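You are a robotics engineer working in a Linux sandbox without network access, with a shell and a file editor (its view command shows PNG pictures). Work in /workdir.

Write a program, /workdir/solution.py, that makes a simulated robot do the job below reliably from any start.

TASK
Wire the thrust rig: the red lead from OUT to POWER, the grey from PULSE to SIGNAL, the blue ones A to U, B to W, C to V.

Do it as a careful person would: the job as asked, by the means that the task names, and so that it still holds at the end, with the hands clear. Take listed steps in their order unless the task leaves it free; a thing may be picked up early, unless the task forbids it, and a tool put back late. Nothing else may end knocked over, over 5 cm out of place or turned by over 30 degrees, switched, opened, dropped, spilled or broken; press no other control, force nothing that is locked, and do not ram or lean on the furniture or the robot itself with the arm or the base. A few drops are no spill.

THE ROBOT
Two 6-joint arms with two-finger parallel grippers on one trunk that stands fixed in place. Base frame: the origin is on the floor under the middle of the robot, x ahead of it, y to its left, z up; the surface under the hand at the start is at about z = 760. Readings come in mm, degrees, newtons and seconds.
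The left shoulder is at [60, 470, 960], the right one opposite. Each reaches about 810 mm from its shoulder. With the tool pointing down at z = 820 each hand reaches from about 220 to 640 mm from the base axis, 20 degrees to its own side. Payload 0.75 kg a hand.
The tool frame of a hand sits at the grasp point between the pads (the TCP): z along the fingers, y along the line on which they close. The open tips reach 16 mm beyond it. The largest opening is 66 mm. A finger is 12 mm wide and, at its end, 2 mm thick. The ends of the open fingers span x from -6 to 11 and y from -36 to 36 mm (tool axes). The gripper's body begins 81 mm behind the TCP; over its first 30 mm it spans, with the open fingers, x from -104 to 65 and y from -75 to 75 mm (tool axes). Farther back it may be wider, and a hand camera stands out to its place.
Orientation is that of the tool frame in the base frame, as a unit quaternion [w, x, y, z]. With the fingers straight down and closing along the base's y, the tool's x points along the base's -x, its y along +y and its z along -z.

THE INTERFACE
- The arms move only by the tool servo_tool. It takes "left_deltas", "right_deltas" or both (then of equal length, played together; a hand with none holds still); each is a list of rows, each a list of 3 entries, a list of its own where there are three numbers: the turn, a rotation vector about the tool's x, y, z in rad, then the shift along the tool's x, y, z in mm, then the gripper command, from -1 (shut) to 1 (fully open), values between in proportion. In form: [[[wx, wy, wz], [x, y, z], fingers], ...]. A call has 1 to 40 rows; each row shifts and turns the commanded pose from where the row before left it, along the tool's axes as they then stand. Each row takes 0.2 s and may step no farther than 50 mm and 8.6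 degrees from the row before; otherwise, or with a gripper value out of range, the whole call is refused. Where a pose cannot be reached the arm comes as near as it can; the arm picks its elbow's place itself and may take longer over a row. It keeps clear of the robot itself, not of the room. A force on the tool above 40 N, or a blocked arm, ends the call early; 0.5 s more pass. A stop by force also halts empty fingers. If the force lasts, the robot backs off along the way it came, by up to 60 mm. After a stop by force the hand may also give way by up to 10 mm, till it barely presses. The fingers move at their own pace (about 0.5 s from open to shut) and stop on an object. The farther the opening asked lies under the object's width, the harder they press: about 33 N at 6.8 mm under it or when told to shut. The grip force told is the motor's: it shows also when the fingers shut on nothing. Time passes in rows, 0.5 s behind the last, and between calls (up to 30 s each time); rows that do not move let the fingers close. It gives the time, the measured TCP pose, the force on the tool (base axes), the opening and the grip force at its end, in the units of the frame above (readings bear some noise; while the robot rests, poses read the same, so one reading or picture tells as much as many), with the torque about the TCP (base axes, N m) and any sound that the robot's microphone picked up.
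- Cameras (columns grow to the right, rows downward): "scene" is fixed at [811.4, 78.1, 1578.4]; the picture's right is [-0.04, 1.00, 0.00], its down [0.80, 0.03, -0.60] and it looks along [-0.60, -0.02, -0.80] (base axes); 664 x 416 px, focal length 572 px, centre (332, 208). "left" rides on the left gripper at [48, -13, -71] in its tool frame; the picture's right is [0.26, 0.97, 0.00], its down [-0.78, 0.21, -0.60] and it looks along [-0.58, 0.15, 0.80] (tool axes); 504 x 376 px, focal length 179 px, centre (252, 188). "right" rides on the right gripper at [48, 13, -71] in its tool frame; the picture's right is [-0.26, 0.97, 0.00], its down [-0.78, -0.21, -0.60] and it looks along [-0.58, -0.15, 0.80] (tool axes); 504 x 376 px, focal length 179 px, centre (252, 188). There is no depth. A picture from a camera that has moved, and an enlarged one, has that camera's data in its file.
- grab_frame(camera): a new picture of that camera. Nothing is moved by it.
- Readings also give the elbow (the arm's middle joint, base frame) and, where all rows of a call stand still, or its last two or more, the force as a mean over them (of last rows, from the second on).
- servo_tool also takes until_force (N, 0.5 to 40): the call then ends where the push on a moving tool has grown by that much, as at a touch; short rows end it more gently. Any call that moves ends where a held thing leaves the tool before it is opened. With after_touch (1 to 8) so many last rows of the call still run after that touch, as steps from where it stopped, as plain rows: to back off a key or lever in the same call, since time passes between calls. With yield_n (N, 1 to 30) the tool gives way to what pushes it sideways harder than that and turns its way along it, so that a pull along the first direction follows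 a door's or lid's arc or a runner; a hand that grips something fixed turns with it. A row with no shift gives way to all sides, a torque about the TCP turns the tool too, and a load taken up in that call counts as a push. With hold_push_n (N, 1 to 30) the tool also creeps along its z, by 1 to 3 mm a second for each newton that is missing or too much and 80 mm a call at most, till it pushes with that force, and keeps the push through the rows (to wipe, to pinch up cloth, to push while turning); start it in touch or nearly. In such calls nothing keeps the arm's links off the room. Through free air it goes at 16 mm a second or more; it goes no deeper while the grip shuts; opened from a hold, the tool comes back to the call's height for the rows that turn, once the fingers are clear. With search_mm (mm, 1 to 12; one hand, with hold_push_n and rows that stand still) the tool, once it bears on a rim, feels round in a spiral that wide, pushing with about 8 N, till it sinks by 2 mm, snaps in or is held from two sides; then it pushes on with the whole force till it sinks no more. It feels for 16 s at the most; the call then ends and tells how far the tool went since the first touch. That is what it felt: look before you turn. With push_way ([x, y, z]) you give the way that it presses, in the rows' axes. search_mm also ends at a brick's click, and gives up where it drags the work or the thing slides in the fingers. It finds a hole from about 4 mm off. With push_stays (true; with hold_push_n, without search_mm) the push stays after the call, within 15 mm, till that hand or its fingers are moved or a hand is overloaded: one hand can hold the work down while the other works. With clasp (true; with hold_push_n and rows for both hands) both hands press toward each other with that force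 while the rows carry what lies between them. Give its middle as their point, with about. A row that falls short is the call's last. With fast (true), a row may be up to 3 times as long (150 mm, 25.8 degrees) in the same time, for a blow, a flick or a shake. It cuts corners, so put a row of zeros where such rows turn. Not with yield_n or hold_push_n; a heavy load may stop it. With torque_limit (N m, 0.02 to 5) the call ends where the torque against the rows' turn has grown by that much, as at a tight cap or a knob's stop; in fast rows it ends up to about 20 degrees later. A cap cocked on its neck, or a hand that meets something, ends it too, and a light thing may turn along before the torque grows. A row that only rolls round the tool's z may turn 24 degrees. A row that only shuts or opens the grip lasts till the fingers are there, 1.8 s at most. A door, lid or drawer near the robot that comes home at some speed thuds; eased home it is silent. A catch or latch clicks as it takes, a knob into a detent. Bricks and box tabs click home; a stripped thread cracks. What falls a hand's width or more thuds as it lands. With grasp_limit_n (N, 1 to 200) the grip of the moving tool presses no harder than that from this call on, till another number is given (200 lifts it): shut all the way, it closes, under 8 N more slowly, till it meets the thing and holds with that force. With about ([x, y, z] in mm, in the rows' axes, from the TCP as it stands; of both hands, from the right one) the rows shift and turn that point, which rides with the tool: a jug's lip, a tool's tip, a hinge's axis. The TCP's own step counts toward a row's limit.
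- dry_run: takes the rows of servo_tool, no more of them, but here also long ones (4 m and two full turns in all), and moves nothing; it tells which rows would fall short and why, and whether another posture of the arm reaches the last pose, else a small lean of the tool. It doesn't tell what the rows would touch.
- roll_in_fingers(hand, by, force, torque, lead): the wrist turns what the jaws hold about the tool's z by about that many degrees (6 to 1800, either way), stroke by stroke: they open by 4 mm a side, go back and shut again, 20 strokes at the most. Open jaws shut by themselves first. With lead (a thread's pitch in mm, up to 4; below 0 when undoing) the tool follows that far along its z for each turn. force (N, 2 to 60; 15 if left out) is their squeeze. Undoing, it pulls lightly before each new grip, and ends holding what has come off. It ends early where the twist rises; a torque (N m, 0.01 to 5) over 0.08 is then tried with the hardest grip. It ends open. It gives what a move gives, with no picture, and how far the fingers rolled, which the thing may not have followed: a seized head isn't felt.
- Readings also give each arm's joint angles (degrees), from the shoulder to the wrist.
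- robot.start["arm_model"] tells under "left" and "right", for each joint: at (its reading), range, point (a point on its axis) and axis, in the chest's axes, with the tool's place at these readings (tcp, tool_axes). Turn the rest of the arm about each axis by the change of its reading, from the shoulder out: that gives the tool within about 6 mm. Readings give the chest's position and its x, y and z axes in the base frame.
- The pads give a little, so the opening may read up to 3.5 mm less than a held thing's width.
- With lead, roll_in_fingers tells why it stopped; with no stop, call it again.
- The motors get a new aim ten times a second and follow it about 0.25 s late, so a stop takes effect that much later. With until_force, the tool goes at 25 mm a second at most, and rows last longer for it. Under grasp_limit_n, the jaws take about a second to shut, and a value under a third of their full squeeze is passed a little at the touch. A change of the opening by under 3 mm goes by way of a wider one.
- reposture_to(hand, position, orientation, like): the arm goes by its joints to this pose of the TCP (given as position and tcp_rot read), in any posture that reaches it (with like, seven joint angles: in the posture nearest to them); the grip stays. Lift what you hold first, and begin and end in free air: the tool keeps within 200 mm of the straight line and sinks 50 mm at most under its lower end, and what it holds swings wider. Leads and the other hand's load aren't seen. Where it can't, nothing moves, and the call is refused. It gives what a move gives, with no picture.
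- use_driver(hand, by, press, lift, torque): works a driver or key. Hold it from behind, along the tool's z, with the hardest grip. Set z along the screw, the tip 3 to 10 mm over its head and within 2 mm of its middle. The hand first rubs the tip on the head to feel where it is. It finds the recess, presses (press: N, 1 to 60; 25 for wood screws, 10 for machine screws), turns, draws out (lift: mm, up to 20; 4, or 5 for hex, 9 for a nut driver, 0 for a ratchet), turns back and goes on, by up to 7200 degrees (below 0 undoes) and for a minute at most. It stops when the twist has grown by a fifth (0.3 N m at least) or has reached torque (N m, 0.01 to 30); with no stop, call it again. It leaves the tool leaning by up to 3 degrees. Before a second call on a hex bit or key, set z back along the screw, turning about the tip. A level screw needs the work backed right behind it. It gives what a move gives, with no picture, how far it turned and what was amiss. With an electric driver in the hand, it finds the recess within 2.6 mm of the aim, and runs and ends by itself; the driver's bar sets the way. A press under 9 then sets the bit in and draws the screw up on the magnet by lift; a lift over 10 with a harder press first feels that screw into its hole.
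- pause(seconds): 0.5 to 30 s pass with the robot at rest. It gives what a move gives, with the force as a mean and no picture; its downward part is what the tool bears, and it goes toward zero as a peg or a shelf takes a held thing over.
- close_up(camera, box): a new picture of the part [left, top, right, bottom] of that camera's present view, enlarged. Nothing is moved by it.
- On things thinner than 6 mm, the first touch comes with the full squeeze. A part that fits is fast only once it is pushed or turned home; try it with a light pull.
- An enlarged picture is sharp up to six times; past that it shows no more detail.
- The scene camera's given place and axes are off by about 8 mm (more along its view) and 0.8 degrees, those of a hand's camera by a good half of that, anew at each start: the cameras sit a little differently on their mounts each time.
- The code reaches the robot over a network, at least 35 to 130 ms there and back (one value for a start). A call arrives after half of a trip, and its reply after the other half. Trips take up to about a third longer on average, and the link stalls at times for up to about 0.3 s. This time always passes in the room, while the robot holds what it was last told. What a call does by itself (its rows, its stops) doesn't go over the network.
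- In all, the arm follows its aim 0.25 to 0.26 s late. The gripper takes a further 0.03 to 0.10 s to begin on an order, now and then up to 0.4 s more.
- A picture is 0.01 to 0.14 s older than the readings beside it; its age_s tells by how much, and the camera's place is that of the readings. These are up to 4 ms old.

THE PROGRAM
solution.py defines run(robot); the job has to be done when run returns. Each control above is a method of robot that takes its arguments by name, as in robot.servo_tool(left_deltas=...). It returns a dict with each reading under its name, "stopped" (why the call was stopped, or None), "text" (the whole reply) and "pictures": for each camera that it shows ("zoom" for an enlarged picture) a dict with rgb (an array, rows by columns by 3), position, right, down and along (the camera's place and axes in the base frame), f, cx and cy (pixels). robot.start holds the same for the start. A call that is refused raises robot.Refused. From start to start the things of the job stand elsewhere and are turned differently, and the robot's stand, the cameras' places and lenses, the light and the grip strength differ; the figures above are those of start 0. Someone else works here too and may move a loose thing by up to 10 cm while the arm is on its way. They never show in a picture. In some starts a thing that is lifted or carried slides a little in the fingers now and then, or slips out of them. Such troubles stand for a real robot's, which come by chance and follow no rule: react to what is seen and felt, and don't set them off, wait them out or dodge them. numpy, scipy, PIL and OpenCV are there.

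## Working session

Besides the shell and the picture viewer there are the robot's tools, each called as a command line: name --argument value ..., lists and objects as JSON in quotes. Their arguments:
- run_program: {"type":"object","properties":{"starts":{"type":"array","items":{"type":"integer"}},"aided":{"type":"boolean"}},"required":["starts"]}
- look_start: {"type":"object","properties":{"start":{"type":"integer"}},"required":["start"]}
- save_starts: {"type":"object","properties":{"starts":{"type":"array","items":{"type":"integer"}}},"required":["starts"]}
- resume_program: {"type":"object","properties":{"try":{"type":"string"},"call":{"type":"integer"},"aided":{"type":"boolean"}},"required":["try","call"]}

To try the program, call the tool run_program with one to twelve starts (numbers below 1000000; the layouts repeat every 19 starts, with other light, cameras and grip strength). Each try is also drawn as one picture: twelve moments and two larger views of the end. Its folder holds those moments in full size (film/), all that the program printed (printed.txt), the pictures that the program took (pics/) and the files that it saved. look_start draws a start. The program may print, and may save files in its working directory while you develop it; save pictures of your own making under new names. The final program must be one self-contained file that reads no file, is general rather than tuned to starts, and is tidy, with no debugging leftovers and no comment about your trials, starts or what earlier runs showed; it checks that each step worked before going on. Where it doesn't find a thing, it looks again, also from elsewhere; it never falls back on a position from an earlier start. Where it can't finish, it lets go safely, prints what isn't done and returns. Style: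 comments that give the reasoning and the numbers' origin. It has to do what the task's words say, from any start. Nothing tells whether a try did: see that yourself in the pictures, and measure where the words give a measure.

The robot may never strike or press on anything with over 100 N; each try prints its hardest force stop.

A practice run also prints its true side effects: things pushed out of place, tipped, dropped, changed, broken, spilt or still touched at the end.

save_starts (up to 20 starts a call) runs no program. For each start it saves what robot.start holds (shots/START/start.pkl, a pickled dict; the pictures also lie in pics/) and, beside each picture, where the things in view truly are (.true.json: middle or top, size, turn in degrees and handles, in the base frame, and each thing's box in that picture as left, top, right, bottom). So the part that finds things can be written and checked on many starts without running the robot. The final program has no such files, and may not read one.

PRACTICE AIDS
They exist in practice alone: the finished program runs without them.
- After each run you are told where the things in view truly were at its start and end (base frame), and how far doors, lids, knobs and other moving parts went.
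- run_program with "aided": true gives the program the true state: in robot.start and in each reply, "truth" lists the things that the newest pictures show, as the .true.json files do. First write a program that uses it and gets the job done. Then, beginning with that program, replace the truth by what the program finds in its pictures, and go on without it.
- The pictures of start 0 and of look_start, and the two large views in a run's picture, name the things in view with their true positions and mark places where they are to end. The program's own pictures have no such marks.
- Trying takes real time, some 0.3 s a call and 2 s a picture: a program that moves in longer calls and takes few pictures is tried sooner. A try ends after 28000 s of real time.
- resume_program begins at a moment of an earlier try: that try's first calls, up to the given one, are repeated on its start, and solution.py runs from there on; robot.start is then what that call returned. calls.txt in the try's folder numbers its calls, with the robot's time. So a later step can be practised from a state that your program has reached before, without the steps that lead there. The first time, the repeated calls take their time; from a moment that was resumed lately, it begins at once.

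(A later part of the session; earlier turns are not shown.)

```bash
cd /workdir && cat src/75_order.py
```

```text
# ---------------------------------------------------------------------------------------------------
# Keeping the leads apart
# ---------------------------------------------------------------------------------------------------

# A wired lead's loop covers the table in front of its sockets, and a loose lead under it would tangle with
# it. So each lead waits beside the loops that come before it, in a lane from which it goes in untwisted:
# the middle between its plugs (rig frame) and whether their pins point left (1) or right (-1).
LANES = dict(zip(LEADS, ((-75, 190, 1), (-122, 315, -1), (-115, -45, 1), (-62, -222, 1), (-148, -288, 1))))

# A lead keeps the shape of a hairpin, 40 mm wide and 165 mm from its bend to the plugs' middles, 190 mm to
# the pins' tips. Held at the bend it is towed like a trailer. Where it would have to go plugs first, it is
# lifted instead, along an arc round the tips so that they hardly slide: (mm back from the plugs' middles,
# mm over the table). At the top it hangs clear of the plugs that are in.
HAIRPIN = 165.0
ARC = ((0, 250), (25, 195), (75, 155), (130, 100), (160, 45), (167, 3))
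TOW_HEIGHT = 17.0  # over a lying plug


def ends(plug):
    return [plug] if plug.mate is None else [plug, plug.mate]


def footprint(plug):
    """Points all along a plug's lead, as seen from above."""
    return np.vstack([plug.cable] + [np.linspace(end.tail, end.tip, 9) for end in ends(plug)])[:, :2]


def gap(points, others):
    return cKDTree(points).query(others)[0].min()


class Dispatcher:
    """Decides which loose lead goes to which sockets, which end first, and which has to be laid aside."""

    def __init__(self, planner, laid):
        self.planner, self.rig, self.laid = planner, planner.rig, laid
        plugs = planner.survey.plugs
        self.waiting = [lead for lead in LEADS if not planner.room.filled & set(lead)]
        self.loose = [plug for k, plug in enumerate(plugs)
                      if plug.mate not in plugs[:k] and not any(end.socket for end in ends(plug))]
        self.first_end = functools.lru_cache(None)(self.first_end)
        self.roles = {}
        for colour in COLOURS:
            leads = [lead for lead in self.waiting if SOCKETS[lead[0]][0] == colour]
            found = [plug for plug in self.loose if plug.colour == colour]
            found += [None] * (len(leads) - len(found))
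            cast = min(itertools.permutations(found, len(leads)), key=lambda cast: sum(map(self.effort, cast, leads)))
            self.roles.update({lead: plug for lead, plug in zip(leads, cast) if plug is not None})

    def in_lane(self, lead, back, across=0.0, up=0.0):
        x, y, way = LANES[lead]
        return self.rig.world([x + across, y - way * back, up - SOCKET_HEIGHT])

    def off_lane(self, plug, lead):
        """How far a lead is from a lane; sideways counts double, as towing mends that only slowly."""
        return np.linalg.norm((footprint(plug).mean(0) - self.in_lane(lead, 75)[:2]) * [2, 1])

    def effort(self, plug, lead):
        return 0 if plug is None else self.off_lane(plug, lead) ** 2

    def strain(self, plug, name, lead):
        """The cost of putting this end in first, while its mate stays where it lies."""
        mate, side = plug.mate, -1 if name == lead[0] else 1
        x, y, _ = self.rig.local(mate.middle)
        # The mate must not have to cross the first half of the cable, which would twist the two together: it
        # has to lie towards its own socket already, or be free to pass in front of the first one's bulge.
        crosses = ramp(side * (y - SOCKETS[name][1]), 60, 20)
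        if side * mate.axes[1, 0] > 0.3:
            crosses = min(crosses, ramp(x, -125, -100))
        # The cable has to span the distance, and bend out of one boot and into the other with 25 mm radius.
        chord = mate.tail - self.rig.world([-BODY_LENGTH - BOOT_LENGTH, SOCKETS[name][1], 0])
        bends = np.arccos([unit(chord) @ -self.rig.axes[:, 0], unit(chord) @ mate.axes[:, 0]])
        needed = np.linalg.norm(chord) + 25 * (bends - np.sin(bends)).sum()
        # Going far backwards, the plug would push its cable into a curl.
        backwards = ramp((plug.middle - self.rig.socket(name))[1] * plug.axes[1, 0], 110, 200)
        return 5 * (crosses + ramp(needed, 270, 320) + backwards + ((turning(plug) > 0) != (name == lead[0])))

    def first_end(self, plug, lead):
        """The best way to begin a lead: (cost for both ends, plug, socket)."""
        if plug.mate is None:
            return 20, plug, lead[0]
        best, options = (np.inf, None, None), itertools.product(ends(plug), lead)
        for strain, end, name in sorted(((self.strain(*option, lead), *option) for option in options), key=lambda o: o[0]):
            if strain < best[0]:
                # An end that cannot be taken as it lies can be moved first, which bounds its cost.
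                first, second = self.planner.direct(end, name), self.planner.direct(end.mate, lead[name == lead[0]])
                cost = strain + min(first[0], 10) + 0.7 * min(second[0], 8)
                if cost < best[0]:
                    best = cost, end, name
        return best

    def covered(self, plug, lead):
        """Whether the loop of an earlier lead that is still to be wired would come to lie on this one."""
        middles, cable = self.rig.local([end.middle for end in ends(plug)]), self.rig.local(plug.cable)
        for left, right in self.waiting[:self.waiting.index(lead)]:
            centre, half = (SOCKETS[left][1] + SOCKETS[right][1]) / 2, (SOCKETS[left][1] - SOCKETS[right][1]) / 2
            if np.abs(middles[:, 1] - centre).min() < half + 28 or np.abs(cable[:, 1] - centre).min() < half:
                return True
        return False

    def ready(self, plug, lead):
        """Whether a loose lead can stay as it lies. One that will not lie better is given up on."""
        if self.covered(plug, lead):
            return self.laid[lead] >= 3
        return lead != self.waiting[0] or self.laid[lead] >= 2 or self.first_end(plug, lead)[0] < 3.5 + 4 * self.laid[lead]

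    def touched(self, plug):
        return [other for other in self.loose if other is not plug and gap(footprint(plug), footprint(other)) < 7]

    def blocking(self, lead):
        """The other leads that lie in this one's lane."""
        lane = np.array([self.in_lane(lead, back, across)[:2] for back in range(-25, 170, 10) for across in (-30, 0, 30)])
        return [other for other, plug in self.roles.items() if other != lead and gap(lane, footprint(plug)) < 16]

    def next_to_move(self):
        """The lead that is best moved to its lane now, as (lead, arm, grasp, angles on the way), or None."""
        due = [lead for lead, plug in self.roles.items() if not self.ready(plug, lead)]
        due += [other for other in self.roles
                if other not in due and not self.laid[other] and any(other in self.blocking(lead) for lead in due)]
        best, choice = 22.0, None
        crowds = [(3 + LANES[lead][2]) * len(set(self.blocking(lead)) & set(due)) + len(self.touched(self.roles[lead])) / 2
                  for lead in due]
        for crowd, lead in sorted(zip(crowds, due)):
            if crowd < best:
                cost, *way = self.move(self.roles[lead], lead)
                if crowd + cost < best and (cost < 8 or lead != self.waiting[0]):
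                    best, choice = crowd + cost, (lead, *way)
        log(0, "DUE", " ".join("%s(%d,%d)" % (l[0], *self.rig.local(self.roles[l].middle)[:2]) for l in due), best) if due else None  # DBG
        return choice

    def tow_line(self, plugs, lead):
        """Where to tow a lead's bend so that its plugs come to their lane, and the way it then points."""
        x, y, way = LANES[lead]
        now = self.rig.local(plugs)
        travel = max(way * (now[1] - y), 35)
        end_y = max(now[1] - way * (travel + HAIRPIN), TABLE_RIGHT + 12)
        end_x = np.clip(x + HAIRPIN * np.clip((x - now[0]) / travel, -0.35, 0.35), TABLE_FRONT + 25, -45 if end_y > -330 else -10)
        return self.rig.world([end_x, end_y, -SOCKET_HEIGHT]), self.rig.yaw + np.arctan2(way * HAIRPIN, x - end_x)

    def move(self, plug, lead):
        """The best way to take a lead at its bend and bring it to its lane: (cost, arm, grasp, angles)."""
        best, rig, way = (np.inf, None, None, None), self.rig, LANES[lead][2]
        plugs = np.mean([end.middle for end in ends(plug)], 0)
        plug = max(ends(plug), key=lambda end: len(end.cable))
        length = path_lengths(plug.cable)[-1]
        half = length / 2 if plug.traced else CABLE_LENGTH / 2
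        before, bend, after = resample(plug.cable, half + np.array([-50, 0, 50]))
        inwards = before + after - 2 * bend if length > half + 35 else plugs - bend
        heading = np.arctan2(inwards[1], inwards[0])
        towed = way * (plugs - bend)[1] > 20 and way * (rig.local(plugs)[1] - LANES[lead][1]) > -40
        end, final = self.tow_line(plugs, lead) if towed else (None, rig.yaw + way * np.pi / 2)
        swing = wrap(final - heading)

        def stations(grasp):
            level, beside = along_frame(grasp.frame[:, 0], 0) @ hand_axes(0, grasp.pitch), (grasp.pad - bend) * [1, 1, 0]
            spin = turn(UP * swing)
            if towed:
                raised, goal = grasp.pad + TOW_HEIGHT * grasp.frame[:, 2], end + spin @ beside
                # Sideways sooner than along, which also gets the hand away from the boxes.
                return [(raised, grasp.pose()[1])] + [
                    (raised + (goal + UP * TOW_HEIGHT - raised) * [part ** 0.5, part, part], turn(UP * swing * part) @ level)
                    for part in (0.2, 0.45, 0.7, 1)] + [(goal + UP * 3, spin @ level)]
            rise = [(np.r_[(plugs + (grasp.pad - plugs) * back / HAIRPIN)[:2], rig.table + up], level)
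                    for back, up in ARC[3::-1] if rig.table + up > grasp.pad[2] + HOVER]
            return [(grasp.pad + HOVER * grasp.frame[:, 2], grasp.pose()[1])] + rise + [
                (self.in_lane(lead, back, 0, up) + spin @ beside * back / HAIRPIN, spin @ level) for back, up in ARC]

        for offset in (0, 10, -10, 22, -22, 36, -36, 55, -55, 80, -80):
            lopsided = abs(offset) / (18 if towed else 8)
            if lopsided > best[0] or not 10 < half + offset <= length - 8:
                continue
            for grasp, arm in itertools.product(self.planner.on_cable(plug, half + offset)[:6], rig.arms):
                cost = grasp.cost + lopsided
                path = [grasp.joints(arm) if cost < best[0] else None]
                for pad, tool in stations(grasp):
                    if path[-1] is not None:
                        q, stretch = self.reach_out(arm, pad, tool)
                        path.append(q)
                        cost += stretch
                if path[-1] is not None:
                    twist = np.sort(np.abs(np.diff(np.array(path)[:, 5])))
                    if twist[-1 if towed else -2] < np.pi / 2 and cost + 0.15 * twist[-1] < best[0]:
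                        best = cost + 0.15 * twist[-1], arm, grasp, path[1:]
        return best

    def reach_out(self, arm, pad, tool):
        """Angles that bring the fingertips to a point, and at what cost. High up, where the arm's reach is
        less, the hand may lean outwards and stop short."""
        out = unit((pad - arm.points[1]) * [1, 1, 0])
        for lean, short in ((0, 0), (12, 0), (24, 0), (30, 30), (30, 70), (30, 120), (30, 170)):
            axes = turn(cross(out, UP) * lean * DEG) @ tool
            tcp = pad - short * out - axes @ PAD
            q = arm.solve(tcp, axes) if 3 * lean + short <= pad[2] - self.rig.table + 20 else None
            if q is not None and self.planner.room.clearance(tcp, axes, 4) > 2:
                return q, lean / 200 + short / 200
        return None, 0
```

```bash
cd /workdir && cat src/80_job.py
```

```text
# ---------------------------------------------------------------------------------------------------
# The job
# ---------------------------------------------------------------------------------------------------

HELD_WIDTH = (10.3, 13.3)  # the 13 mm body reads 11.8 between the soft pads; with a cable beside it, more
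CABLE_WIDTH = (0.5, 4.5)  # a cable reads 1.1 to 2.7


class Job:
    def __init__(self, robot):
        self.body = Body(robot)
        self.arms = self.body.arms
        self.rig = Rig(self.arms)
        self.room = Room(self.rig)
        self.failed = []  # where the fingers have closed in vain
        self.laid = collections.Counter()  # how often each lead has been brought to its lane
        self.last_trouble = None

    # ----- getting about

    def travel(self, goals, rest=2):
        """Empty hands to their goals, raising the shoulder on the way by as much as the room needs."""
        paths, share = {}, np.linspace(0, 1, 9)[:, None]
        for arm, goal in goals.items():
            for raised in (0, 3, 6, 10, 15, 22):
                path = arm.q + share * (goal - arm.q) - np.sqrt(4 * share * (1 - share)) * np.eye(6)[1] * raised * DEG
                poses = [arm.pose(q) for q in path]
                gaps = np.array([self.room.clearance(*pose, max(arm.width, arm.opening)) for pose in poses])
                heights = np.array([pose[0][2] for pose in poses]) - self.rig.table
                if (gaps[1:-1].min() >= min(25, gaps[0], gaps[-1])
                        and heights[1:-1].min() >= min(heights[0] + 15, heights[-1] + 15, 100)):
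                    break
            paths[arm] = path[1:] if raised else goal
        self.body.move(paths, 45.0, rest)

    def go_alone(self, arm, goal):
        """One hand to its goal, the other out of the way beside its own shoulder."""
        other = self.body.other(arm)
        self.travel({arm: goal, other: self.parked(other)})

    def parked(self, arm):
        return arm.solve([270, arm.sign * 420, 980], hand_axes(0, 10 * DEG))

    def reach(self, arm, tcp, tool):
        q = arm.solve(tcp, tool)
        if q is None:
            raise Trouble("the %s arm does not reach %s" % (arm.side, np.round(tcp)))
        return q

    def slide(self, arm, poses, step, free=True):
        """Through poses that lie close together, so that the wrist has no call to turn over."""
        path = [self.reach(arm, *pose) for pose in poses]
        if np.abs(np.diff([arm.q] + path, axis=0)).max() > 220 * DEG:
            raise Trouble("the %s wrist is at its limit" % arm.side)
        self.body.move({arm: path}, step, free=free)

    # ----- calibration

    def gaze(self, arm, target, azimuth, elevation, distance, roll):
        """Angles at which the camera sees the target just clear of the fingertips (degrees given)."""
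        direction = turn(UP * azimuth * DEG) @ [np.cos(elevation * DEG), 0, -np.sin(elevation * DEG)]
        tool = turn(direction * roll * DEG) @ hand_axes(azimuth * DEG, (73 - elevation) * DEG)
        return arm.solve(target - direction * distance - tool @ arm.eye()[0], tool)

    def find_rig(self):
        blind = list(self.arms)
        for x, y, z, yaw, pitch in ((300, 170, 930, 10, 45), (270, 130, 950, 0, 55), (340, 210, 940, 25, 42),
                                    (250, 220, 920, 20, 55), (330, 130, 960, 0, 38)):
            self.body.move({arm: self.reach(arm, [x, arm.sign * y, z], hand_axes(-arm.sign * yaw * DEG, pitch * DEG))
                            for arm in blind}, rest=2)
            for arm in list(blind):
                view = self.body.look(arm)
                pixels = spot_rings(view)
                log(0, "first", arm.side, len(pixels))  # DBG
                if pixels:
                    self.rig.sightings.append((view, pixels, 1.0))
                    blind.remove(arm)
            if not blind:
                return self.rig.fit(8)
        raise Trouble("the row of sockets is not to be seen")

    def calibrate(self, arm):
        """The readings are degrees off, so each arm is calibrated on the rings: from far and from many
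        sides, then in the postures of plugging in. Last the camera finds its own fingertips."""
        rig, body = self.rig, self.body
        for k, (along, azimuth, elevation, distance, roll) in enumerate((
                (130, 0, 38, 240, 0), (190, 35, 38, 220, 0), (200, -5, 38, 180, 25), (150, -50, 40, 200, -10),
                (0, -40, 35, 230, 10), (20, -15, 50, 190, -20))):
            target = rig.world([0, arm.sign * along, 0])
            q = self.gaze(arm, target, arm.sign * azimuth, elevation, distance, arm.sign * roll)
            if q is not None:
                self.go_alone(arm, q)
                tcp, tool = arm.pose()
                rings = np.array([rig.socket(name) for name in SOCKETS])
                rays = unit(np.vstack([rings, target]) - tcp - tool @ arm.eye()[0])
                facing = (rays[:-1] @ rig.axes[:, 0] > 0.4) & (rays[:-1] @ rays[-1] > 0.8)
                rig.sight(body.look(arm, np.vstack([rings[facing], target]), 16), 16 if k < 4 else 8)
        for name in ("A", "POWER", "PULSE", "OUT") if arm.sign > 0 else ("B", "C", "U", "W"):
            tools = [hand_axes(0, 25 * DEG, -arm.sign * roll * DEG) for roll in (0, 10, 20, 30)]
            postures = [arm.solve(rig.socket(name) + rig.axes @ [-40, 0, 25] - tool @ PAD, tool) for tool in tools]
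            for q in [q for q in postures if q is not None][:1]:
                self.go_alone(arm, q)
                rig.sight(body.look(arm, rig.socket(name), 25), 6, [name])
        self.go_alone(arm, self.reach(arm, rig.world([-130, arm.sign * 350, 90]), hand_axes(-arm.sign * 20 * DEG, 0)))
        for opening in (66, 40):
            body.grip(arm, opening)
            tcp, tool = arm.pose()
            view = body.look(arm, [tcp + tool @ [6, side * opening / 2, 14] for side in (-1, 1)], 10)
            corners = finger_corners(view)
            if corners:
                rig.sightings.append((view, corners, 0.7))
                rig.fit()
        log(0, "calibrated", rig.state, arm.errors[18:21], np.array(rig.misses) * 200)  # DBG

    # ----- looking over the table

    def vantage(self, arm, ahead, aside, slant):
        """Angles that put the camera high over the table, its picture's long side along the row."""
        down = np.array([np.cos(slant), 0, np.sin(slant)])
        along = np.array([np.sin(slant), 0, -np.cos(slant)])
        tool = np.column_stack([[0, 1, 0], down, along]) @ arm.eye()[1].T
        wanted = self.rig.world([ahead, arm.sign * aside, 285 - SOCKET_HEIGHT])
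        easy = np.array([330, arm.sign * 350, wanted[2]])
        for place in np.linspace(wanted, easy, 15):
            q = arm.solve(place - tool @ arm.eye()[0], tool)
            if q is not None:
                return q
        raise Trouble("the %s camera cannot be put over the table" % arm.side)

    def survey(self, offset=0.0):
        """Both hands look down from several places. Most cables run along the row, so their heights come from
        views at different distances from it; the last is for what hangs over the table's edge. offset moves
        all of them, for a second opinion."""
        views = []
        for arm in self.arms:
            arm.opening = 6.0  # nearly shut, the fingers hide least
        places = (-50, 200, 21), (-120, 380, 40), (-230, 310, 38), (-265, 135, 58), (-110, 150, 18)
        for ahead, aside, slant in places if offset or not self.room.filled else places[:-1]:
            self.travel({arm: self.vantage(arm, ahead - offset / 2 - 12 * arm.sign, aside + offset, (slant + 2 * arm.sign) * DEG)
                         for arm in self.arms})
            views += [self.body.look_ahead(arm) for arm in self.arms]
        keep("survey", views=views, filled=sorted(self.room.filled))  # DBG
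        keep("end", rig=self.rig.state, errors={a.side: a.errors for a in self.arms})  # DBG
        survey = Survey(self.rig, views, self.room.filled)
        log(0, "SURVEY m%.0f" % survey.margin, " ".join("%s%s(%d,%d,%.1f|%d s%.2f L%d/%d)" % (p.colour[0], p.socket or "", *(self.rig.local(p.middle) + [0, 0, 35]), p.heading / DEG, p.support, path_lengths(p.cable)[-1], p.bends) for p in survey.plugs))  # DBG
        return survey

    # ----- taking and laying down

    def descend(self, arm, grasp, plug):
        """Open fingers round a plug. It is looked at twice on the way, which shows whether it is still there
        and, from the two heights, exactly where."""
        arm.opening = grasp.opening
        self.go_alone(arm, self.reach(arm, *grasp.pose(HOVER)))
        views, seen = [], plug
        for above in (16.0, 0.0):
            views.append(self.body.look(arm, seen.at(-15), 28))
            masks = {view: behind_fingers(view, 1.5) for view in views}
            seen = fit_plug(plug, views, [3, 3, 1, 3, 3, 8], (4, 3, 2, 1.5, 1, 1),
                            lambda view, points: pixel_values(masks[view], view.project(points)) > 0)
            keep("hover", v=views[-1], g=plug, f=seen)  # DBG
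            log(1, "hover", seen.middle - plug.middle, seen.middle[2] - self.rig.table, seen.axes[2, :2] / DEG, seen.support)  # DBG
            if seen.support < 0.35:
                raise Trouble("the %s plug is not where it was" % plug.colour)
            there = grasp.moved(plug.middle, np.r_[seen.middle[:2], plug.middle[2]], wrap(seen.heading - plug.heading))
            self.slide(arm, [there.pose(above)], 12 if above else 5, free=bool(above))
        log(1, "down", (arm.pose()[0] - there.pose()[0]) @ there.frame)  # DBG
        return there, seen

    def take_cable(self, arm, grasp, plug):
        """Pinch a plug's cable, if a look from above shows that it is still there."""
        arm.opening = grasp.opening
        self.go_alone(arm, self.reach(arm, *grasp.pose(HOVER)))
        view = self.body.look(arm, grasp.pad, 35)
        cable = np.vstack([end.cable for end in ends(plug)])
        piece = cable[np.linalg.norm(cable - grasp.pad, axis=1) < 30]
        shifts = np.array(list(itertools.product(np.arange(-4, 4.1), np.arange(-4, 4.1), [0])))
        shares = likeness(view.sample(piece + shifts[:, None]), plug.colour).mean(1)
        keep("hover", v=view, pts=piece)  # DBG
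        log(1, "cable seen", shares.max(), shares ** 4 @ shifts / (shares ** 4).sum())  # DBG
        if shares.max() < 0.5:
            raise Trouble("the %s cable is not where it was" % plug.colour)
        grasp = grasp.moved(np.zeros(3), np.average(shifts, 0, shares ** 4), 0.0)
        self.slide(arm, [grasp.pose(12)], 14)
        self.slide(arm, [grasp.pose(-0.5)], 5, free=False)
        log(1, "down", (arm.pose()[0] - grasp.pose()[0]) @ grasp.frame)  # DBG
        self.body.grip(arm, 0)
        log(0, "cable width", arm.width)  # DBG
        if not CABLE_WIDTH[0] < arm.width < CABLE_WIDTH[1]:
            width = arm.width
            self.failed.append(grasp.pad)
            self.let_go(arm, max(grasp.opening, width + 6), grasp.frame[:, 2])
            raise Trouble("the fingers closed to %.1f mm, which is not one cable" % width)

    def let_go(self, arm, opening, up):
        """Open just enough, and leave the way the fingers came."""
        self.body.grip(arm, opening)
        tcp, tool = arm.pose()
        self.slide(arm, [(tcp + up * height, tool) for height in (20, 45)], 12)

    def take(self, arm, grasp, plug):
        """Grasp a plug; returns its pose in the tool frame."""
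        grasp, seen = self.descend(arm, grasp, plug)
        self.body.grip(arm, 0)
        log(0, "width", arm.width)  # DBG
        if not HELD_WIDTH[0] < arm.width < HELD_WIDTH[1]:
            width = arm.width
            keep("held", v=self.body.look(arm, seen.middle, 30), g=seen, f=None)  # DBG
            self.failed.append(grasp.pad)
            self.let_go(arm, max(grasp.opening, width + 6), grasp.frame[:, 2])
            raise Trouble("the fingers closed to %.1f mm, which is not a plug held squarely" % width)
        # Closing centres the plug between the pads and squares it to them; its other three freedoms stay.
        tcp, tool = arm.pose()
        pin = unit(tool.T @ seen.axes[:, 0] * [1, 0, 1])
        middle = tool.T @ (seen.middle - tcp) * [1, 0, 1]
        held = Plug(plug.colour, middle + pin * BODY_LENGTH / 2, np.column_stack([pin, [0, 1, 0], np.cross(pin, [0, 1, 0])]))
        if box_distance(self.rig.local(seen.tip), BOXES) < -1:  # left half in a socket
            self.slide(arm, [(tcp - 16 * self.rig.axes[:, 0], tool)], 4)
        return held

    def carry(self, arm, up, tcp, tool):
        """Lift a plug, bring it well away from the boxes, and over to a pose at the same height. A cable that
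        is pushed curls up, so a plug that has to go backwards is mostly turned before it travels."""
        start, axes = arm.pose()
        high = start + up * max(10, self.rig.table + 60 - (start + axes @ PAD)[2])
        here, there = self.rig.local([high + axes @ PAD, tcp + tool @ PAD])
        away = high - self.rig.axes[:, 0] * max(0, 55 + here[0])
        forwards = ramp(unit(there - here) @ -axes[:, 0], -0.3, 0.6)
        turned = turn((0.7 - 0.45 * forwards) * turn_vector(tool @ axes.T)) @ axes
        midway = here + (0.2 + 0.45 * forwards) * (there - here)
        midway[0] = min(midway[0], 0.85 * here[0], there[0])
        between = self.rig.world(midway) - turned @ PAD, turned
        poses = [(start + up * 10, axes), (high, axes), (away, axes), between, (tcp, tool)]
        self.slide(arm, [pose for pose in poses if pose is not between or arm.solve(*pose) is not None], 18)

    def shift(self, plug, arm, grasp, there):
        self.take(arm, grasp, plug)
        self.carry(arm, grasp.frame[:, 2], *there.pose(HOVER))
        self.slide(arm, [there.pose(14)], 14)
        self.slide(arm, [there.pose()], 6, free=False)
        self.let_go(arm, 22, UP)

    def drag(self, plug, arm, grasp, there):
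        self.take_cable(arm, grasp, plug)
        self.failed.append(grasp.pad)
        self.slide(arm, [(tcp, grasp.pose()[1]) for tcp in np.linspace(grasp.pose(8)[0], there.pose(4)[0], 5)], 12)
        self.let_go(arm, 14, grasp.frame[:, 2])

    def move_lead(self, plug, arm, grasp, path):
        self.take_cable(arm, grasp, plug)
        self.body.move({arm: path[:-1]}, 16.0)
        self.body.move({arm: path[-1]}, 10.0, free=False)
        self.let_go(arm, 16, UP)

    # ----- plugging in

    def see_held(self, arm, held):
        """Where the plug now sits in the fingers; it may have slid or tipped."""
        if arm.width < HELD_WIDTH[0]:
            raise Trouble("the plug has slipped from the fingers")
        view = self.body.look(arm, held.carried(*arm.pose()).at(-12), 20)
        guess = held.carried(view.tcp, view.tool)
        mask = behind_fingers(view, 1.5, [np.sign(arm.eye()[0][1])])

        def fit(spread, reaches):
            return fit_plug(guess, [view], spread, reaches, lambda _, points: pixel_values(mask, view.project(points)) > 0)

        seen = fit([0.7, 0.7, 0.7, 0.5, 1.5, 0.5], (2, 1.5, 1, 1))
        slid = fit([3, 0.7, 2, 0.5, 10, 0.7], (6, 5, 4, 3, 2, 1.5, 1, 1))
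        keep("held", v=view, g=guess, f=seen, s=slid)  # DBG
        log(1, "held", *[x for p in (seen, slid) for x in ((p.tip - guess.tip) @ guess.axes, turn_vector(guess.axes.T @ p.axes) / DEG, p.support)], arm.width)  # DBG
        return (slid if slid.support > seen.support + 0.15 else seen).carried(-view.tool.T @ view.tcp, view.tool.T)

    def plug_in(self, plug, name, arm, grasp, roll):
        rig, body = self.rig, self.body
        axes, hole, pin = along_frame(rig.axes[:, 0], roll), rig.socket(name), PIN_LENGTH[plug.colour]
        log(0, "PLUG", name, rig.local(plug.middle)[:2], "cost", grasp.cost, arm.side, "pitch", round(grasp.pitch / DEG), "open", grasp.opening, "pad", ((grasp.pad - plug.place) @ grasp.frame)[::2], "lean", round(grasp.frame[2, 1] / DEG), "roll", round(roll / DEG))  # DBG
        held = self.take(arm, grasp, plug)

        def lined_up(tip):
            tool = axes @ held.axes.T
            return hole + rig.axes @ tip - tool @ held.tip, tool

        def tip_now():
            return (held.carried(*arm.pose()).tip - hole) @ rig.axes

        def advance(tip, step, force=0.0, free=False):
            # Only the first three joints move: they keep their direction, so their friction stays put.
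            q = arm.q.copy()
            lever = held.at(pin - max(0, tip[0]))
            for _ in range(4):
                tcp, tool = arm.pose(q)
                jac = arm.jacobian(arm.true_joints(q), tcp + tool @ lever)[:3]
                q[:3] += np.linalg.solve(jac[:, :3], hole + rig.axes @ np.r_[min(0, tip[0]), tip[1:]] - tcp - tool @ lever)
            body.move({arm: q + jac.T @ rig.axes[:, 0] * force / STIFFNESS}, step, free=free)
            log(1, "advance", np.array(tip), force, "->", tip_now(), turn_vector(axes.T @ held.carried(*arm.pose()).axes) / DEG, arm.force, body.heard)  # DBG

        self.carry(arm, grasp.frame[:, 2], *lined_up([-70, 0, 25]))
        self.slide(arm, [lined_up([-32, 0, 18])], 14)
        misses = []
        for attempt in range(7):
            self.slide(arm, [lined_up([-23, 0, 2])], 12)
            held = self.see_held(arm, held)
            self.slide(arm, [lined_up([-15, 0, 0])], 5)
            advance([-8.5, 0, 0], 3, free=True)
            advance([-5, 0, 0], 2, free=True)
            view = body.look(arm, hole, 14)
            offset = pin_offset(view, held.carried(view.tcp, view.tool), hole, rig.axes[:, 1:].T)
            keep("near", v=view, g=held.carried(view.tcp, view.tool), name=name)  # DBG
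            log(1, "pin", None if offset is None else offset @ rig.axes, PIN_STATS)  # DBG
            if offset is not None:
                held = held.carried(view.tool.T @ offset, np.eye(3))
            aim = next_aim(misses, 1.1 if offset is None else 0.5)
            for short in (-3, -1.2):
                advance(np.r_[short, aim], 2, free=True)
            advance(np.r_[4, aim], 1.5)
            if tip_now()[0] > 1.5:
                body.heard = body.heard.replace("snap", "")
                for force in (0, 8, 14, 19, 23):
                    advance(np.r_[pin if force else pin - 2, aim], 3, force)
                    if "snap" in body.heard:
                        self.room.filled.add(name)
                        self.failed.clear()
                        log(0, "SEATED", name, attempt, force)  # DBG
                        return self.let_go(arm, 21, axes[:, 2])
                    if tip_now()[0] < 3.3:
                        break
            keep("near", v=body.look(arm, hole, 14), g=held.carried(*arm.pose()), name=name + " miss")  # DBG
            misses.append(tip_now()[1:])
            advance(np.r_[-8, tip_now()[1:]], 4)
        raise Trouble("the plug does not go into %s" % name)

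    # ----- deciding

    def begin_lead(self, planner, lead, patient):
        """Bring one of the loose leads to its lane, or, once they all lie well, put this one's first end in."""
        dispatcher = Dispatcher(planner, self.laid)
        move = dispatcher.next_to_move()
        if move is not None:
            log(0, "TOW" if len(move[3]) == 6 else "LAY", move[0][0], self.rig.local(move[2].pad)[:2], "cost", move[2].cost, move[1].side, "pitch", round(move[2].pitch / DEG))  # DBG
            self.move_lead(dispatcher.roles[move[0]], *move[1:])
            self.laid[move[0]] += 1
            return self.failed.clear()
        if lead not in dispatcher.roles:
            raise Trouble("no loose lead for %s and %s is to be seen" % lead)
        cost, plug, name = dispatcher.first_end(dispatcher.roles[lead], lead)
        log(1, "first end", cost)  # DBG
        self.work_on(planner, plug, name, patient)

    def work_on(self, planner, plug, name, patient):
        """Put a plug in, or first bring it to where it can be grasped well."""
        cost, *way = planner.direct(plug, name)
        if cost > 4:
            shift, drag = (plan(plug, self.room.filled, name) for plan in (planner.shift, planner.drag))
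            log(0, "HARD", name, self.rig.local(plug.middle), cost, shift[0], drag[0], *[self.rig.local(g.pad) for w in (shift, drag) for g in w[2:] if g])  # DBG
            if min(shift[0], drag[0]) + (2 if patient else 6) < cost:
                return self.shift(plug, *shift[1:]) if shift[0] < drag[0] else self.drag(plug, *drag[1:])
        if cost == np.inf:
            raise Trouble("the plug for %s cannot be got at" % name)
        self.plug_in(plug, name, *way)

    def step(self, survey, lead, patient, doubting):
        """One thing towards this lead. doubting: a survey that leaves something open is worth repeating."""
        planner = Planner(self.room, survey, self.failed)
        colour = SOCKETS[lead[0]][0]
        plugs = [plug for plug in survey.plugs if plug.colour == colour]
        if doubting and len(plugs) < PLUG_COUNT[colour]:
            raise Trouble("a %s plug is not to be seen" % colour)
        if not self.room.filled & set(lead):
            return self.begin_lead(planner, lead, patient)
        name = lead[lead[0] in self.room.filled]
        first = next((plug for plug in plugs if plug.socket in lead), None)
        # The other end is the one that the cable leads to, or else the loose plug that has no loose mate.
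        loose = [plug for plug in plugs if not plug.socket]
        single = [plug for plug in loose if not (plug.traced and plug.mate in loose)]
        if len(single) != 1 and first is not None and first.mate in loose and (first.traced or not doubting):
            single = [first.mate]
        if len(single) != 1:
            raise Trouble("it is not clear which plug is meant for %s" % name)
        self.work_on(planner, single[0], name, patient)

    def recount(self, survey):
        """Strike off a socket whose plug is gone and whose ring lies bare; returns the leads still to wire."""
        for name in self.room.filled - {plug.socket for plug in survey.plugs}:
            if any(self.rig.measure_ring(view, name, 3) is not None for view in survey.views):
                log(0, "LOST", name)  # DBG
                self.room.filled.remove(name)
        return self.unwired()

    def unwired(self):
        return [lead for lead in LEADS if not self.room.filled >= set(lead)]

    def free_hands(self):
        """After trouble: lay down what is still held, in the middle of the free strip, and lift the hand."""
        for arm in (arm for arm in self.arms if arm.opening == 0):
            tcp, tool = arm.pose()
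            x, _, z = self.rig.local(tcp + tool @ PAD)
            with contextlib.suppress(Trouble):
                if arm.width > CABLE_WIDTH[0] and z > 16 - SOCKET_HEIGHT:
                    back = tcp - self.rig.axes[:, 0] * (x + 90)
                    self.slide(arm, [(back, tool), (back - UP * (z + SOCKET_HEIGHT - 16), tool)], 10, free=False)
            with contextlib.suppress(Trouble):
                self.let_go(arm, 22, UP)

    def wire(self):
        self.find_rig()
        for arm in self.arms:
            self.calibrate(arm)
        troubles, steps = 0, collections.Counter()
        while troubles < 6 and steps[len(self.room.filled)] < (9 if self.room.filled else 16):
            steps[len(self.room.filled)] += 1
            try:
                survey = self.survey(25 * (troubles % 3))
                leads = self.recount(survey)
                if not leads:
                    break
                self.step(survey, leads[0], not self.room.filled or steps[len(self.room.filled)] < 5, troubles < 1)
                troubles = 0
            except Trouble as trouble:
                log(0, "TROUBLE", trouble)  # DBG
                troubles, self.last_trouble = troubles + 1, trouble
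                self.free_hands()


def next_aim(misses, doubt):
    """Where across the face the hole most likely is, given how many mm the pin's place is in doubt and where
    it has already stubbed. A pin finds its hole from about a millimetre off."""
    places = np.stack(np.meshgrid(*[np.arange(-4, 4.1, 0.2)] * 2), -1)
    chance = (1 + ((places / doubt / [0.8, 1.2]) ** 2).sum(2) / 4) ** -2.5
    for miss in misses:
        chance *= 1 - 0.85 * np.exp(-((places - miss) ** 2).sum(2) / 2)
    return places.reshape(-1, 2)[ndimage.gaussian_filter(chance, 2).argmax()]


def run(robot):
    job = Job(robot)
    try:
        job.wire()
    except Trouble as trouble:
        job.last_trouble = trouble
    with contextlib.suppress(Trouble):
        job.travel({arm: job.parked(arm) for arm in job.arms})
    if job.unwired():
        print("Not wired: %s. Last trouble: %s." % (", ".join(map(" to ".join, job.unwired())), job.last_trouble))
    else:
        print("All five leads are wired.")
```

```bash
cd /workdir && cat src/10_head.py src/20_arm.py
```

```text
"""Wire the thrust rig with two soft, poorly calibrated arms.

Units are mm, N and radians unless a name or comment says degrees.
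"""
import collections
import contextlib
import functools
import itertools

import cv2
import numpy as np
from scipy import ndimage, sparse
from scipy.sparse import csgraph
from scipy.spatial import cKDTree
from scipy.spatial.transform import Rotation

DEG = np.pi / 180
UP = np.array([0.0, 0.0, 1.0])
TABLE_Z = 760.0

# The rig, measured in rectified pictures: four boxes screwed down in one row, their fronts in one
# plane. Each socket: its colour and its place along the row, leftwards from A.
SOCKETS = {
    "OUT": ("red", 245.0), "PULSE": ("grey", 155.0), "POWER": ("red", 84.0), "SIGNAL": ("grey", 42.0),
    "A": ("blue", 0.0), "B": ("blue", -42.0), "C": ("blue", -84.0),
    "U": ("blue", -151.0), "V": ("blue", -195.0), "W": ("blue", -239.0),
}
LEADS = (("OUT", "POWER"), ("PULSE", "SIGNAL"), ("A", "U"), ("B", "W"), ("C", "V"))  # left socket first
SOCKET_HEIGHT = 35.0
RING_RADIUS = 8.2
HOLE_RADIUS = 3.3


class Trouble(Exception):
    """A step did not work; the message says what was seen."""


def unit(v):
    v = np.asarray(v, float)
    return v / np.maximum(np.linalg.norm(v, axis=-1, keepdims=True), 1e-12)


def turn(vector):
    """The matrix of a rotation vector."""
    return cv2.Rodrigues(np.asarray(vector, float))[0]


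def turn_vector(matrix):
    return cv2.Rodrigues(matrix)[0].ravel()


def cross(a, b):
    """np.cross without its overhead, which would dominate the kinematics."""
    return a[..., [1, 2, 0]] * b[..., [2, 0, 1]] - a[..., [2, 0, 1]] * b[..., [1, 2, 0]]


def wrap(angle):
    return (angle + np.pi) % (2 * np.pi) - np.pi


def hand_axes(yaw, pitch, roll=0.0):
    """Tool axes of a hand whose camera looks towards yaw, its fingers pitched that way from straight down."""
    return turn(UP * yaw) @ turn([roll, 0, 0]) @ turn([0, -pitch, 0]) @ np.diag([-1.0, 1.0, -1.0])
# ---------------------------------------------------------------------------------------------------
# Arms
# ---------------------------------------------------------------------------------------------------

JOINTS = [0, 1, 3, 4, 5, 6]  # the third of the seven readings is a dummy
LEVER = np.array([480.0, 500.0, 480.0, 170.0, 200.0, 60.0])  # mm that a held pin moves per radian
FINGER_CORNER = np.array([9.4, 0.0, 16.0])  # of a shut finger's tip, on the camera's side (tool frame)

# What is unknown of an arm, as standard deviations: six joint offsets, six sags (per N m of weight),
# six backlashes (taken up by the weight), the camera's shift and turn on its mount, its focal length.
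ARM_SPREAD = np.r_[np.array([0.6, 0.6, 0.6, 2.5, 2.5, 2.5]) * DEG,
                   np.array([1e-3, 0.05, 0.05, 0.3, 0.3, 0.3]) * DEG,
                   np.array([1e-3, 1e-3, 1e-3, 0.1, 0.1, 0.15]) * DEG,
                   [5.0] * 3, [0.4 * DEG] * 3, 0.001]
STIFFNESS = np.array([150e3, 270e3, 380e3, 63e3, 165e3, 60e3])  # N mm per radian, from force against deflection


class Friction:
    """How far each joint's aim has to lead it before it moves, learnt from every move by a Kalman filter.
    The state: by what shift and turn the robot's aim differs from the one reckoned here (it takes only
    steps and never tells their sum), then each joint's extra lead going backwards and going forwards."""

    def __init__(self, arm):
        self.arm = arm
        self.state = np.zeros(18)
        self.doubt = np.eye(18) * (0.2 * DEG) ** 2
        self.lose_aim()

    def lose_aim(self):
        self.state[:6] = self.doubt[:6] = self.doubt[:, :6] = 0
        self.doubt[:6, :6] = np.diag([6.0] * 3 + [0.8 * DEG] * 3) ** 2

    def model(self, q, way):
        """The usual lead of joints going this way (-1, 0 or 1 each), and what the state adds to it."""
        forwards = (1 + way) / 2
        lifting = 0.3 + 0.17 * self.arm.error_terms(q)[1, 1]  # the shoulder's friction grows with its load
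        usual = forwards * [0.15, 0.65, 0.4, 0.15, 0.25, 0.2] - (1 - forwards) * [0.15, lifting, 0.45, 0.15, 0.25, 0.2]
        shifted = np.linalg.inv(self.arm.jacobian(q, np.array([350.0, self.arm.sign * 150, 850])))
        return usual * DEG, np.hstack([shifted, np.diag(1 - forwards), np.diag(forwards)])

    def lead(self, q, way):
        usual, design = self.model(q, way)
        return usual + design @ self.state

    def learn(self, way, distance, noise):
        """After a move of so many mm through free air. A joint that stood still tells little."""
        usual, design = self.model(self.arm.q, way)
        self.doubt[6:, 6:] += np.kron([[1, 0.3], [0.3, 1]], np.eye(6)) * (0.13 * DEG) ** 2 * (distance + 15) / 200
        spread = design @ self.doubt @ design.T + np.diag(np.where(way, noise, 0.25 * DEG) ** 2)
        gain = self.doubt @ design.T @ np.linalg.inv(spread)
        self.state += gain @ (self.arm.aim - self.arm.q - usual - design @ self.state)
        self.doubt -= gain @ design @ self.doubt


class Arm:
    """One arm: its kinematics as read, its calibration and the pose that it was last told to take."""

    def __init__(self, start, side):
        self.side = side
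        self.sign = 1 if side == "left" else -1
        model = start["arm_model"][side]
        chest = np.array(start["chest position"], float)
        self.zero = np.radians(model["at"])[JOINTS]
        self.limits = np.radians(model["range"])[JOINTS]
        self.points = np.array(model["point"])[JOINTS] + chest
        self.axes = unit(np.array(model["axis"])[JOINTS])
        self.tcp = np.array(model["tcp"]) + chest
        self.tool = Rotation.from_matrix(np.array(model["tool_axes"]).T).as_matrix()
        place, axes = picture_pose(start["pictures"][side])
        self.eye_place = self.tool.T @ (place - self.tcp)
        self.eye_axes = self.tool.T @ axes
        self.errors = np.zeros(len(ARM_SPREAD))
        self.friction = Friction(self)
        self.q = self.zero.copy()
        self.aim = self.zero.copy()
        self.read(start)
        self.opening = self.width

    def chain(self, q):
        """TCP, tool axes, and a point and the direction of each joint's axis."""
        axes, shift = np.eye(3), np.zeros(3)
        points, directions = np.empty((6, 3)), np.empty((6, 3))
        for j in range(6):
            points[j], directions[j] = axes @ self.points[j] + shift, axes @ self.axes[j]
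            axes = axes @ turn(self.axes[j] * (q[j] - self.zero[j]))
            shift = points[j] - axes @ self.points[j]
        return axes @ self.tcp + shift, axes @ self.tool, points, directions

    def jacobian(self, q, point=None):
        tcp, _, points, directions = self.chain(q)
        return np.vstack([cross(directions, (tcp if point is None else point) - points).T, directions.T])

    def error_terms(self, q):
        """What offset, sag and backlash are multiplied by. The masses are rough; the fit scales them."""
        tcp, axes, points, directions = self.chain(q)
        masses = ((1, 0.8, (points[1] + points[2]) / 2), (2, 0.7, (points[2] + points[4]) / 2),
                  (5, 1.0, tcp + axes @ [-10, 0, -120]))
        weight = sum(-0.0098 * mass * cross(directions, centre - points)[:, 2] * (np.arange(6) <= link)
                     for link, mass, centre in masses)
        return np.array([np.ones(6), weight, np.tanh(weight / [1, 1, 1, 0.1, 0.1, 0.02])])

    def true_joints(self, q):
        return q + (self.errors[:18].reshape(3, 6) * self.error_terms(q)).sum(0)

    def pose(self, q=None):
        """Where the tool truly is at these readings."""
        return self.chain(self.true_joints(self.q if q is None else q))[:2]

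    def eye(self):
        """The camera's true pose in the tool frame."""
        return self.eye_place + self.errors[18:21], turn(self.errors[21:24]) @ self.eye_axes

    def unbent(self, place, axes, seed):
        """Joint angles of the ideal arm for a pose, in the seed's posture, and how far off they leave it."""
        q = seed.copy()
        for _ in range(40):
            tcp, now, points, directions = self.chain(q)
            miss = np.r_[place - tcp, 200 * turn_vector(axes @ now.T)]
            if np.abs(miss).max() < 0.01:
                break
            jac = np.vstack([cross(directions, tcp - points).T, 200 * directions.T])
            step = np.linalg.solve(jac.T @ jac + 4 * np.eye(6), jac.T @ miss)
            q += step * min(1.0, 0.5 / np.abs(step).max())
        return q, np.abs(miss).max()

    def solve(self, place, axes):
        """Readings at which the tool truly has this pose, or None. The elbow stays up and the wrist bent
        down, and both stay away from straight, where the robot's own solver would lose the path."""
        place = np.asarray(place, float)
        out = place - 200 * axes[:, 2] - self.points[1]
        bearing = np.arctan2(out[1], out[0])
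        yaw = np.arctan2(-axes[0, 1], axes[1, 1])
        seed = np.array([-self.sign * bearing, 0.3, 1.7, 0.0, 1.1, self.sign * wrap(yaw - bearing)])
        true, miss = self.unbent(place, axes, seed)
        true[5] = wrap(true[5])
        q = 2 * true - self.true_joints(true)
        q += true - self.true_joints(q)
        inside = np.all(q > self.limits[:, 0] + 4 * DEG) and np.all(q < self.limits[:, 1] - 4 * DEG)
        return q if miss < 0.05 and inside and q[2] > 32 * DEG and q[4] > 14 * DEG and abs(q[3]) < 110 * DEG else None

    def read(self, reply):
        """Take a reply's readings. Angles come rounded to 0.1 degrees, which is 1 mm at the hand, so they
        are refined with the TCP's place, which comes to 0.1 mm."""
        q = np.radians(reply[self.side + "_joint angles"])[JOINTS]
        jac = self.jacobian(q)[:3]
        miss = np.array(reply[self.side + "_position"]) - self.chain(q)[0]
        self.q = q + jac.T @ np.linalg.solve(jac @ jac.T + 100.0 ** 2 * np.eye(3), miss)
        self.width = reply[self.side + "_width"]
        self.force = np.array(reply.get(self.side + "_mean force", reply[self.side + "_force"]), float)

    def steps(self, q_from, q_to, step):
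        """Aims from one to the other, at most step mm and 7 degrees apart."""
        change = q_to - q_from
        speeds = np.array([self.jacobian(q_from + part * change) @ change for part in (0, 0.5, 1)])
        rows = max(np.linalg.norm(speeds[:, :3], axis=1).max() / step,
                   np.linalg.norm(speeds[:, 3:], axis=1).max() / (7 * DEG))
        return list(np.linspace(q_from, q_to, int(rows) + 2)[1:])

    def row(self, q_from, q_to):
        place, axes = self.chain(q_from)[:2]
        next_place, next_axes = self.chain(q_to)[:2]
        return [turn_vector(axes.T @ next_axes).tolist(), (axes.T @ (next_place - place)).tolist(),
                float(np.clip(self.opening / 33.0 - 1, -1, 1))]


def picture_pose(picture):
    axes = np.column_stack([picture["right"], picture["down"], picture["along"]])
    return np.array(picture["position"], float), Rotation.from_matrix(axes).as_matrix()


class View:
    """A hand camera's picture with the camera's calibrated pose."""

    def __init__(self, arm, picture):
        self.arm = arm
        self.rgb = np.ascontiguousarray(picture["rgb"], np.uint8)
        self.nominal_f = picture["f"]
        self.centre = np.array([picture["cx"], picture["cy"]]) - 0.5  # pixel centres at whole numbers
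        self.width = arm.width
        place, axes = picture_pose(picture)
        tool = axes @ arm.eye_axes.T
        self.q = arm.unbent(place - tool @ arm.eye_place, tool, arm.q)[0]
        self.locate()

    def locate(self):
        self.tcp, self.tool = self.arm.pose(self.q)
        place, axes = self.arm.eye()
        self.place, self.axes = self.tcp + self.tool @ place, self.tool @ axes
        self.f = self.nominal_f * (1 + self.arm.errors[24])

    def fingertip(self, side):
        return self.tcp + self.tool @ (FINGER_CORNER + [0, side * self.width / 2, 0])

    def project(self, points):
        local = (np.asarray(points) - self.place) @ self.axes
        return local[..., :2] / np.maximum(local[..., 2:], 1e-3) * self.f + self.centre

    def rays(self, pixels):
        flat = (np.asarray(pixels, float) - self.centre) / self.f
        return unit(np.concatenate([flat, np.ones_like(flat[..., :1])], -1) @ self.axes.T)

    def inside(self, pixels, margin=0):
        return np.all((pixels >= margin) & (pixels <= np.array(self.rgb.shape[1::-1]) - 1 - margin), -1)

    def sample(self, points):
        """The colours seen at a two-dimensional array of points."""
        pixels = np.clip(self.project(points), -9999, 9999).astype(np.float32)
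        return cv2.remap(self.rgb.astype(np.float32), pixels, None, cv2.INTER_LINEAR, borderMode=cv2.BORDER_REPLICATE)


class Body:
    """Both arms: moves given as joint angles, and pictures."""

    def __init__(self, robot):
        self.robot = robot
        self.left, self.right = self.arms = Arm(robot.start, "left"), Arm(robot.start, "right")
        self.lens = {arm: robot.start["pictures"][arm.side] for arm in self.arms}
        self.heard = ""

    def other(self, arm):
        return self.right if arm is self.left else self.left

    def play(self, paths):
        """Run equally long lists of joint aims, a row each. Raises Trouble if a call ends early."""
        length = len(next(iter(paths.values())))
        for first in range(0, length, 40):
            rows = {}
            for arm, path in paths.items():
                aims = [arm.aim] + list(path[first:first + 40])
                rows[arm.side + "_deltas"] = [arm.row(a, b) for a, b in zip(aims, aims[1:])]
                arm.aim = np.array(aims[-1])
            short = self.servo(rows)
            if short:
                # The aim is now unknown, but an arm that has come to rest is within its friction of it.
                self.servo({arm.side + "_deltas": [arm.row(arm.q, arm.q)] * 2 for arm in paths})
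                for arm in paths:
                    arm.aim = arm.q.copy()
                    arm.friction.lose_aim()
                raise Trouble("a move ended early: " + short)

    def servo(self, rows):
        """One call; returns why it fell short, if it did."""
        reply = self.robot.servo_tool(**rows)
        for arm in self.arms:
            arm.read(reply)
        self.heard += str(reply.get("heard", ""))
        short = reply["stopped"] or next((key for key in reply if "out of reach" in key), None)
        log_reply(reply, short)  # DBG
        return short

    def move(self, goals, step=35.0, rest=1, free=True):
        """Go straight in joint space through each arm's list of goals, at most step mm a row. Each joint is
        aimed past its goal so that friction leaves it on it. free: the hand touches nothing at the end."""
        paths, ways, starts = {}, {}, {arm: arm.q.copy() for arm in goals}
        for arm, stations in goals.items():
            path, last = [arm.aim], arm.q
            for goal in np.atleast_2d(stations):
                ways[arm] = np.sign(goal - last) * (np.abs(goal - last) * LEVER > 0.15)
                if len(path) == 1:  # take up the slack first, so that all joints set off together
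                    path += arm.steps(arm.aim, last + arm.friction.lead(last, ways[arm]), 35.0)
                path += arm.steps(path[-1], goal + arm.friction.lead(goal, ways[arm]), step)
                last = goal
            paths[arm] = path[1:]
        length = max(map(len, paths.values())) + rest
        self.play({arm: path + path[-1:] * (length - len(path)) for arm, path in paths.items()})
        for arm in goals if free else ():
            distance = np.abs((arm.q - starts[arm]) * LEVER).max()
            arm.friction.learn(ways[arm], distance, (0.04 + 0.003 * min(step, distance)) * DEG)
            log(2, "moved", round(distance), (arm.jacobian(arm.q) @ (arm.q - np.atleast_2d(goals[arm])[-1]))[:3], (arm.q - np.atleast_2d(goals[arm])[-1]) / DEG, ways[arm].astype(int))  # DBG

    def grip(self, arm, opening):
        """Work the fingers with the joints eased off, so that the hand neither creeps nor springs."""
        eased = arm.q + arm.friction.lead(arm.q, np.zeros(6))
        self.play({arm: arm.steps(arm.aim, eased, 35.0)})
        arm.opening = opening
        self.play({arm: [eased] * 3})

    def look(self, arm, points=None, margin=0.0):
        """A picture; given points, enlarged to show just them and margin mm around."""
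        if points is None:
            return View(arm, self.robot.grab_frame(camera=arm.side)["pictures"][arm.side])
        lens = self.lens[arm]
        size = np.array(lens["rgb"].shape[1::-1], float)
        (tcp, tool), (place, axes) = arm.pose(), arm.eye()
        local = (np.atleast_2d(points) - tcp - tool @ place) @ tool @ axes
        depth = np.maximum(local[:, 2:], 10.0)
        pixels = local[:, :2] / depth * lens["f"] + [lens["cx"], lens["cy"]]
        pad = margin * lens["f"] * np.linalg.norm(local, axis=1, keepdims=True) / depth ** 2
        low, high = np.clip((pixels - pad).min(0), 0, size), np.clip((pixels + pad).max(0), 0, size)
        half = size / 2 * np.clip(((high - low) / size).max(), 1 / 6, 1)  # sharp up to six times
        middle = np.clip((low + high) / 2, half, size - half)
        box = np.round(np.r_[middle - half, middle + half]).astype(int).tolist()
        return View(arm, self.robot.close_up(camera=arm.side, box=box)["pictures"]["zoom"])

    def look_ahead(self, arm):
        """The upper half of the view, which the fingers leave free, enlarged twice in two pictures."""
        height, width = (side // 2 for side in self.lens[arm]["rgb"].shape[:2])
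        parts = [self.robot.close_up(camera=arm.side, box=[left, 0, left + width, height])["pictures"]["zoom"]
                 for left in (0, width)]
        return View(arm, dict(parts[0], rgb=np.hstack([part["rgb"] for part in parts])))
```

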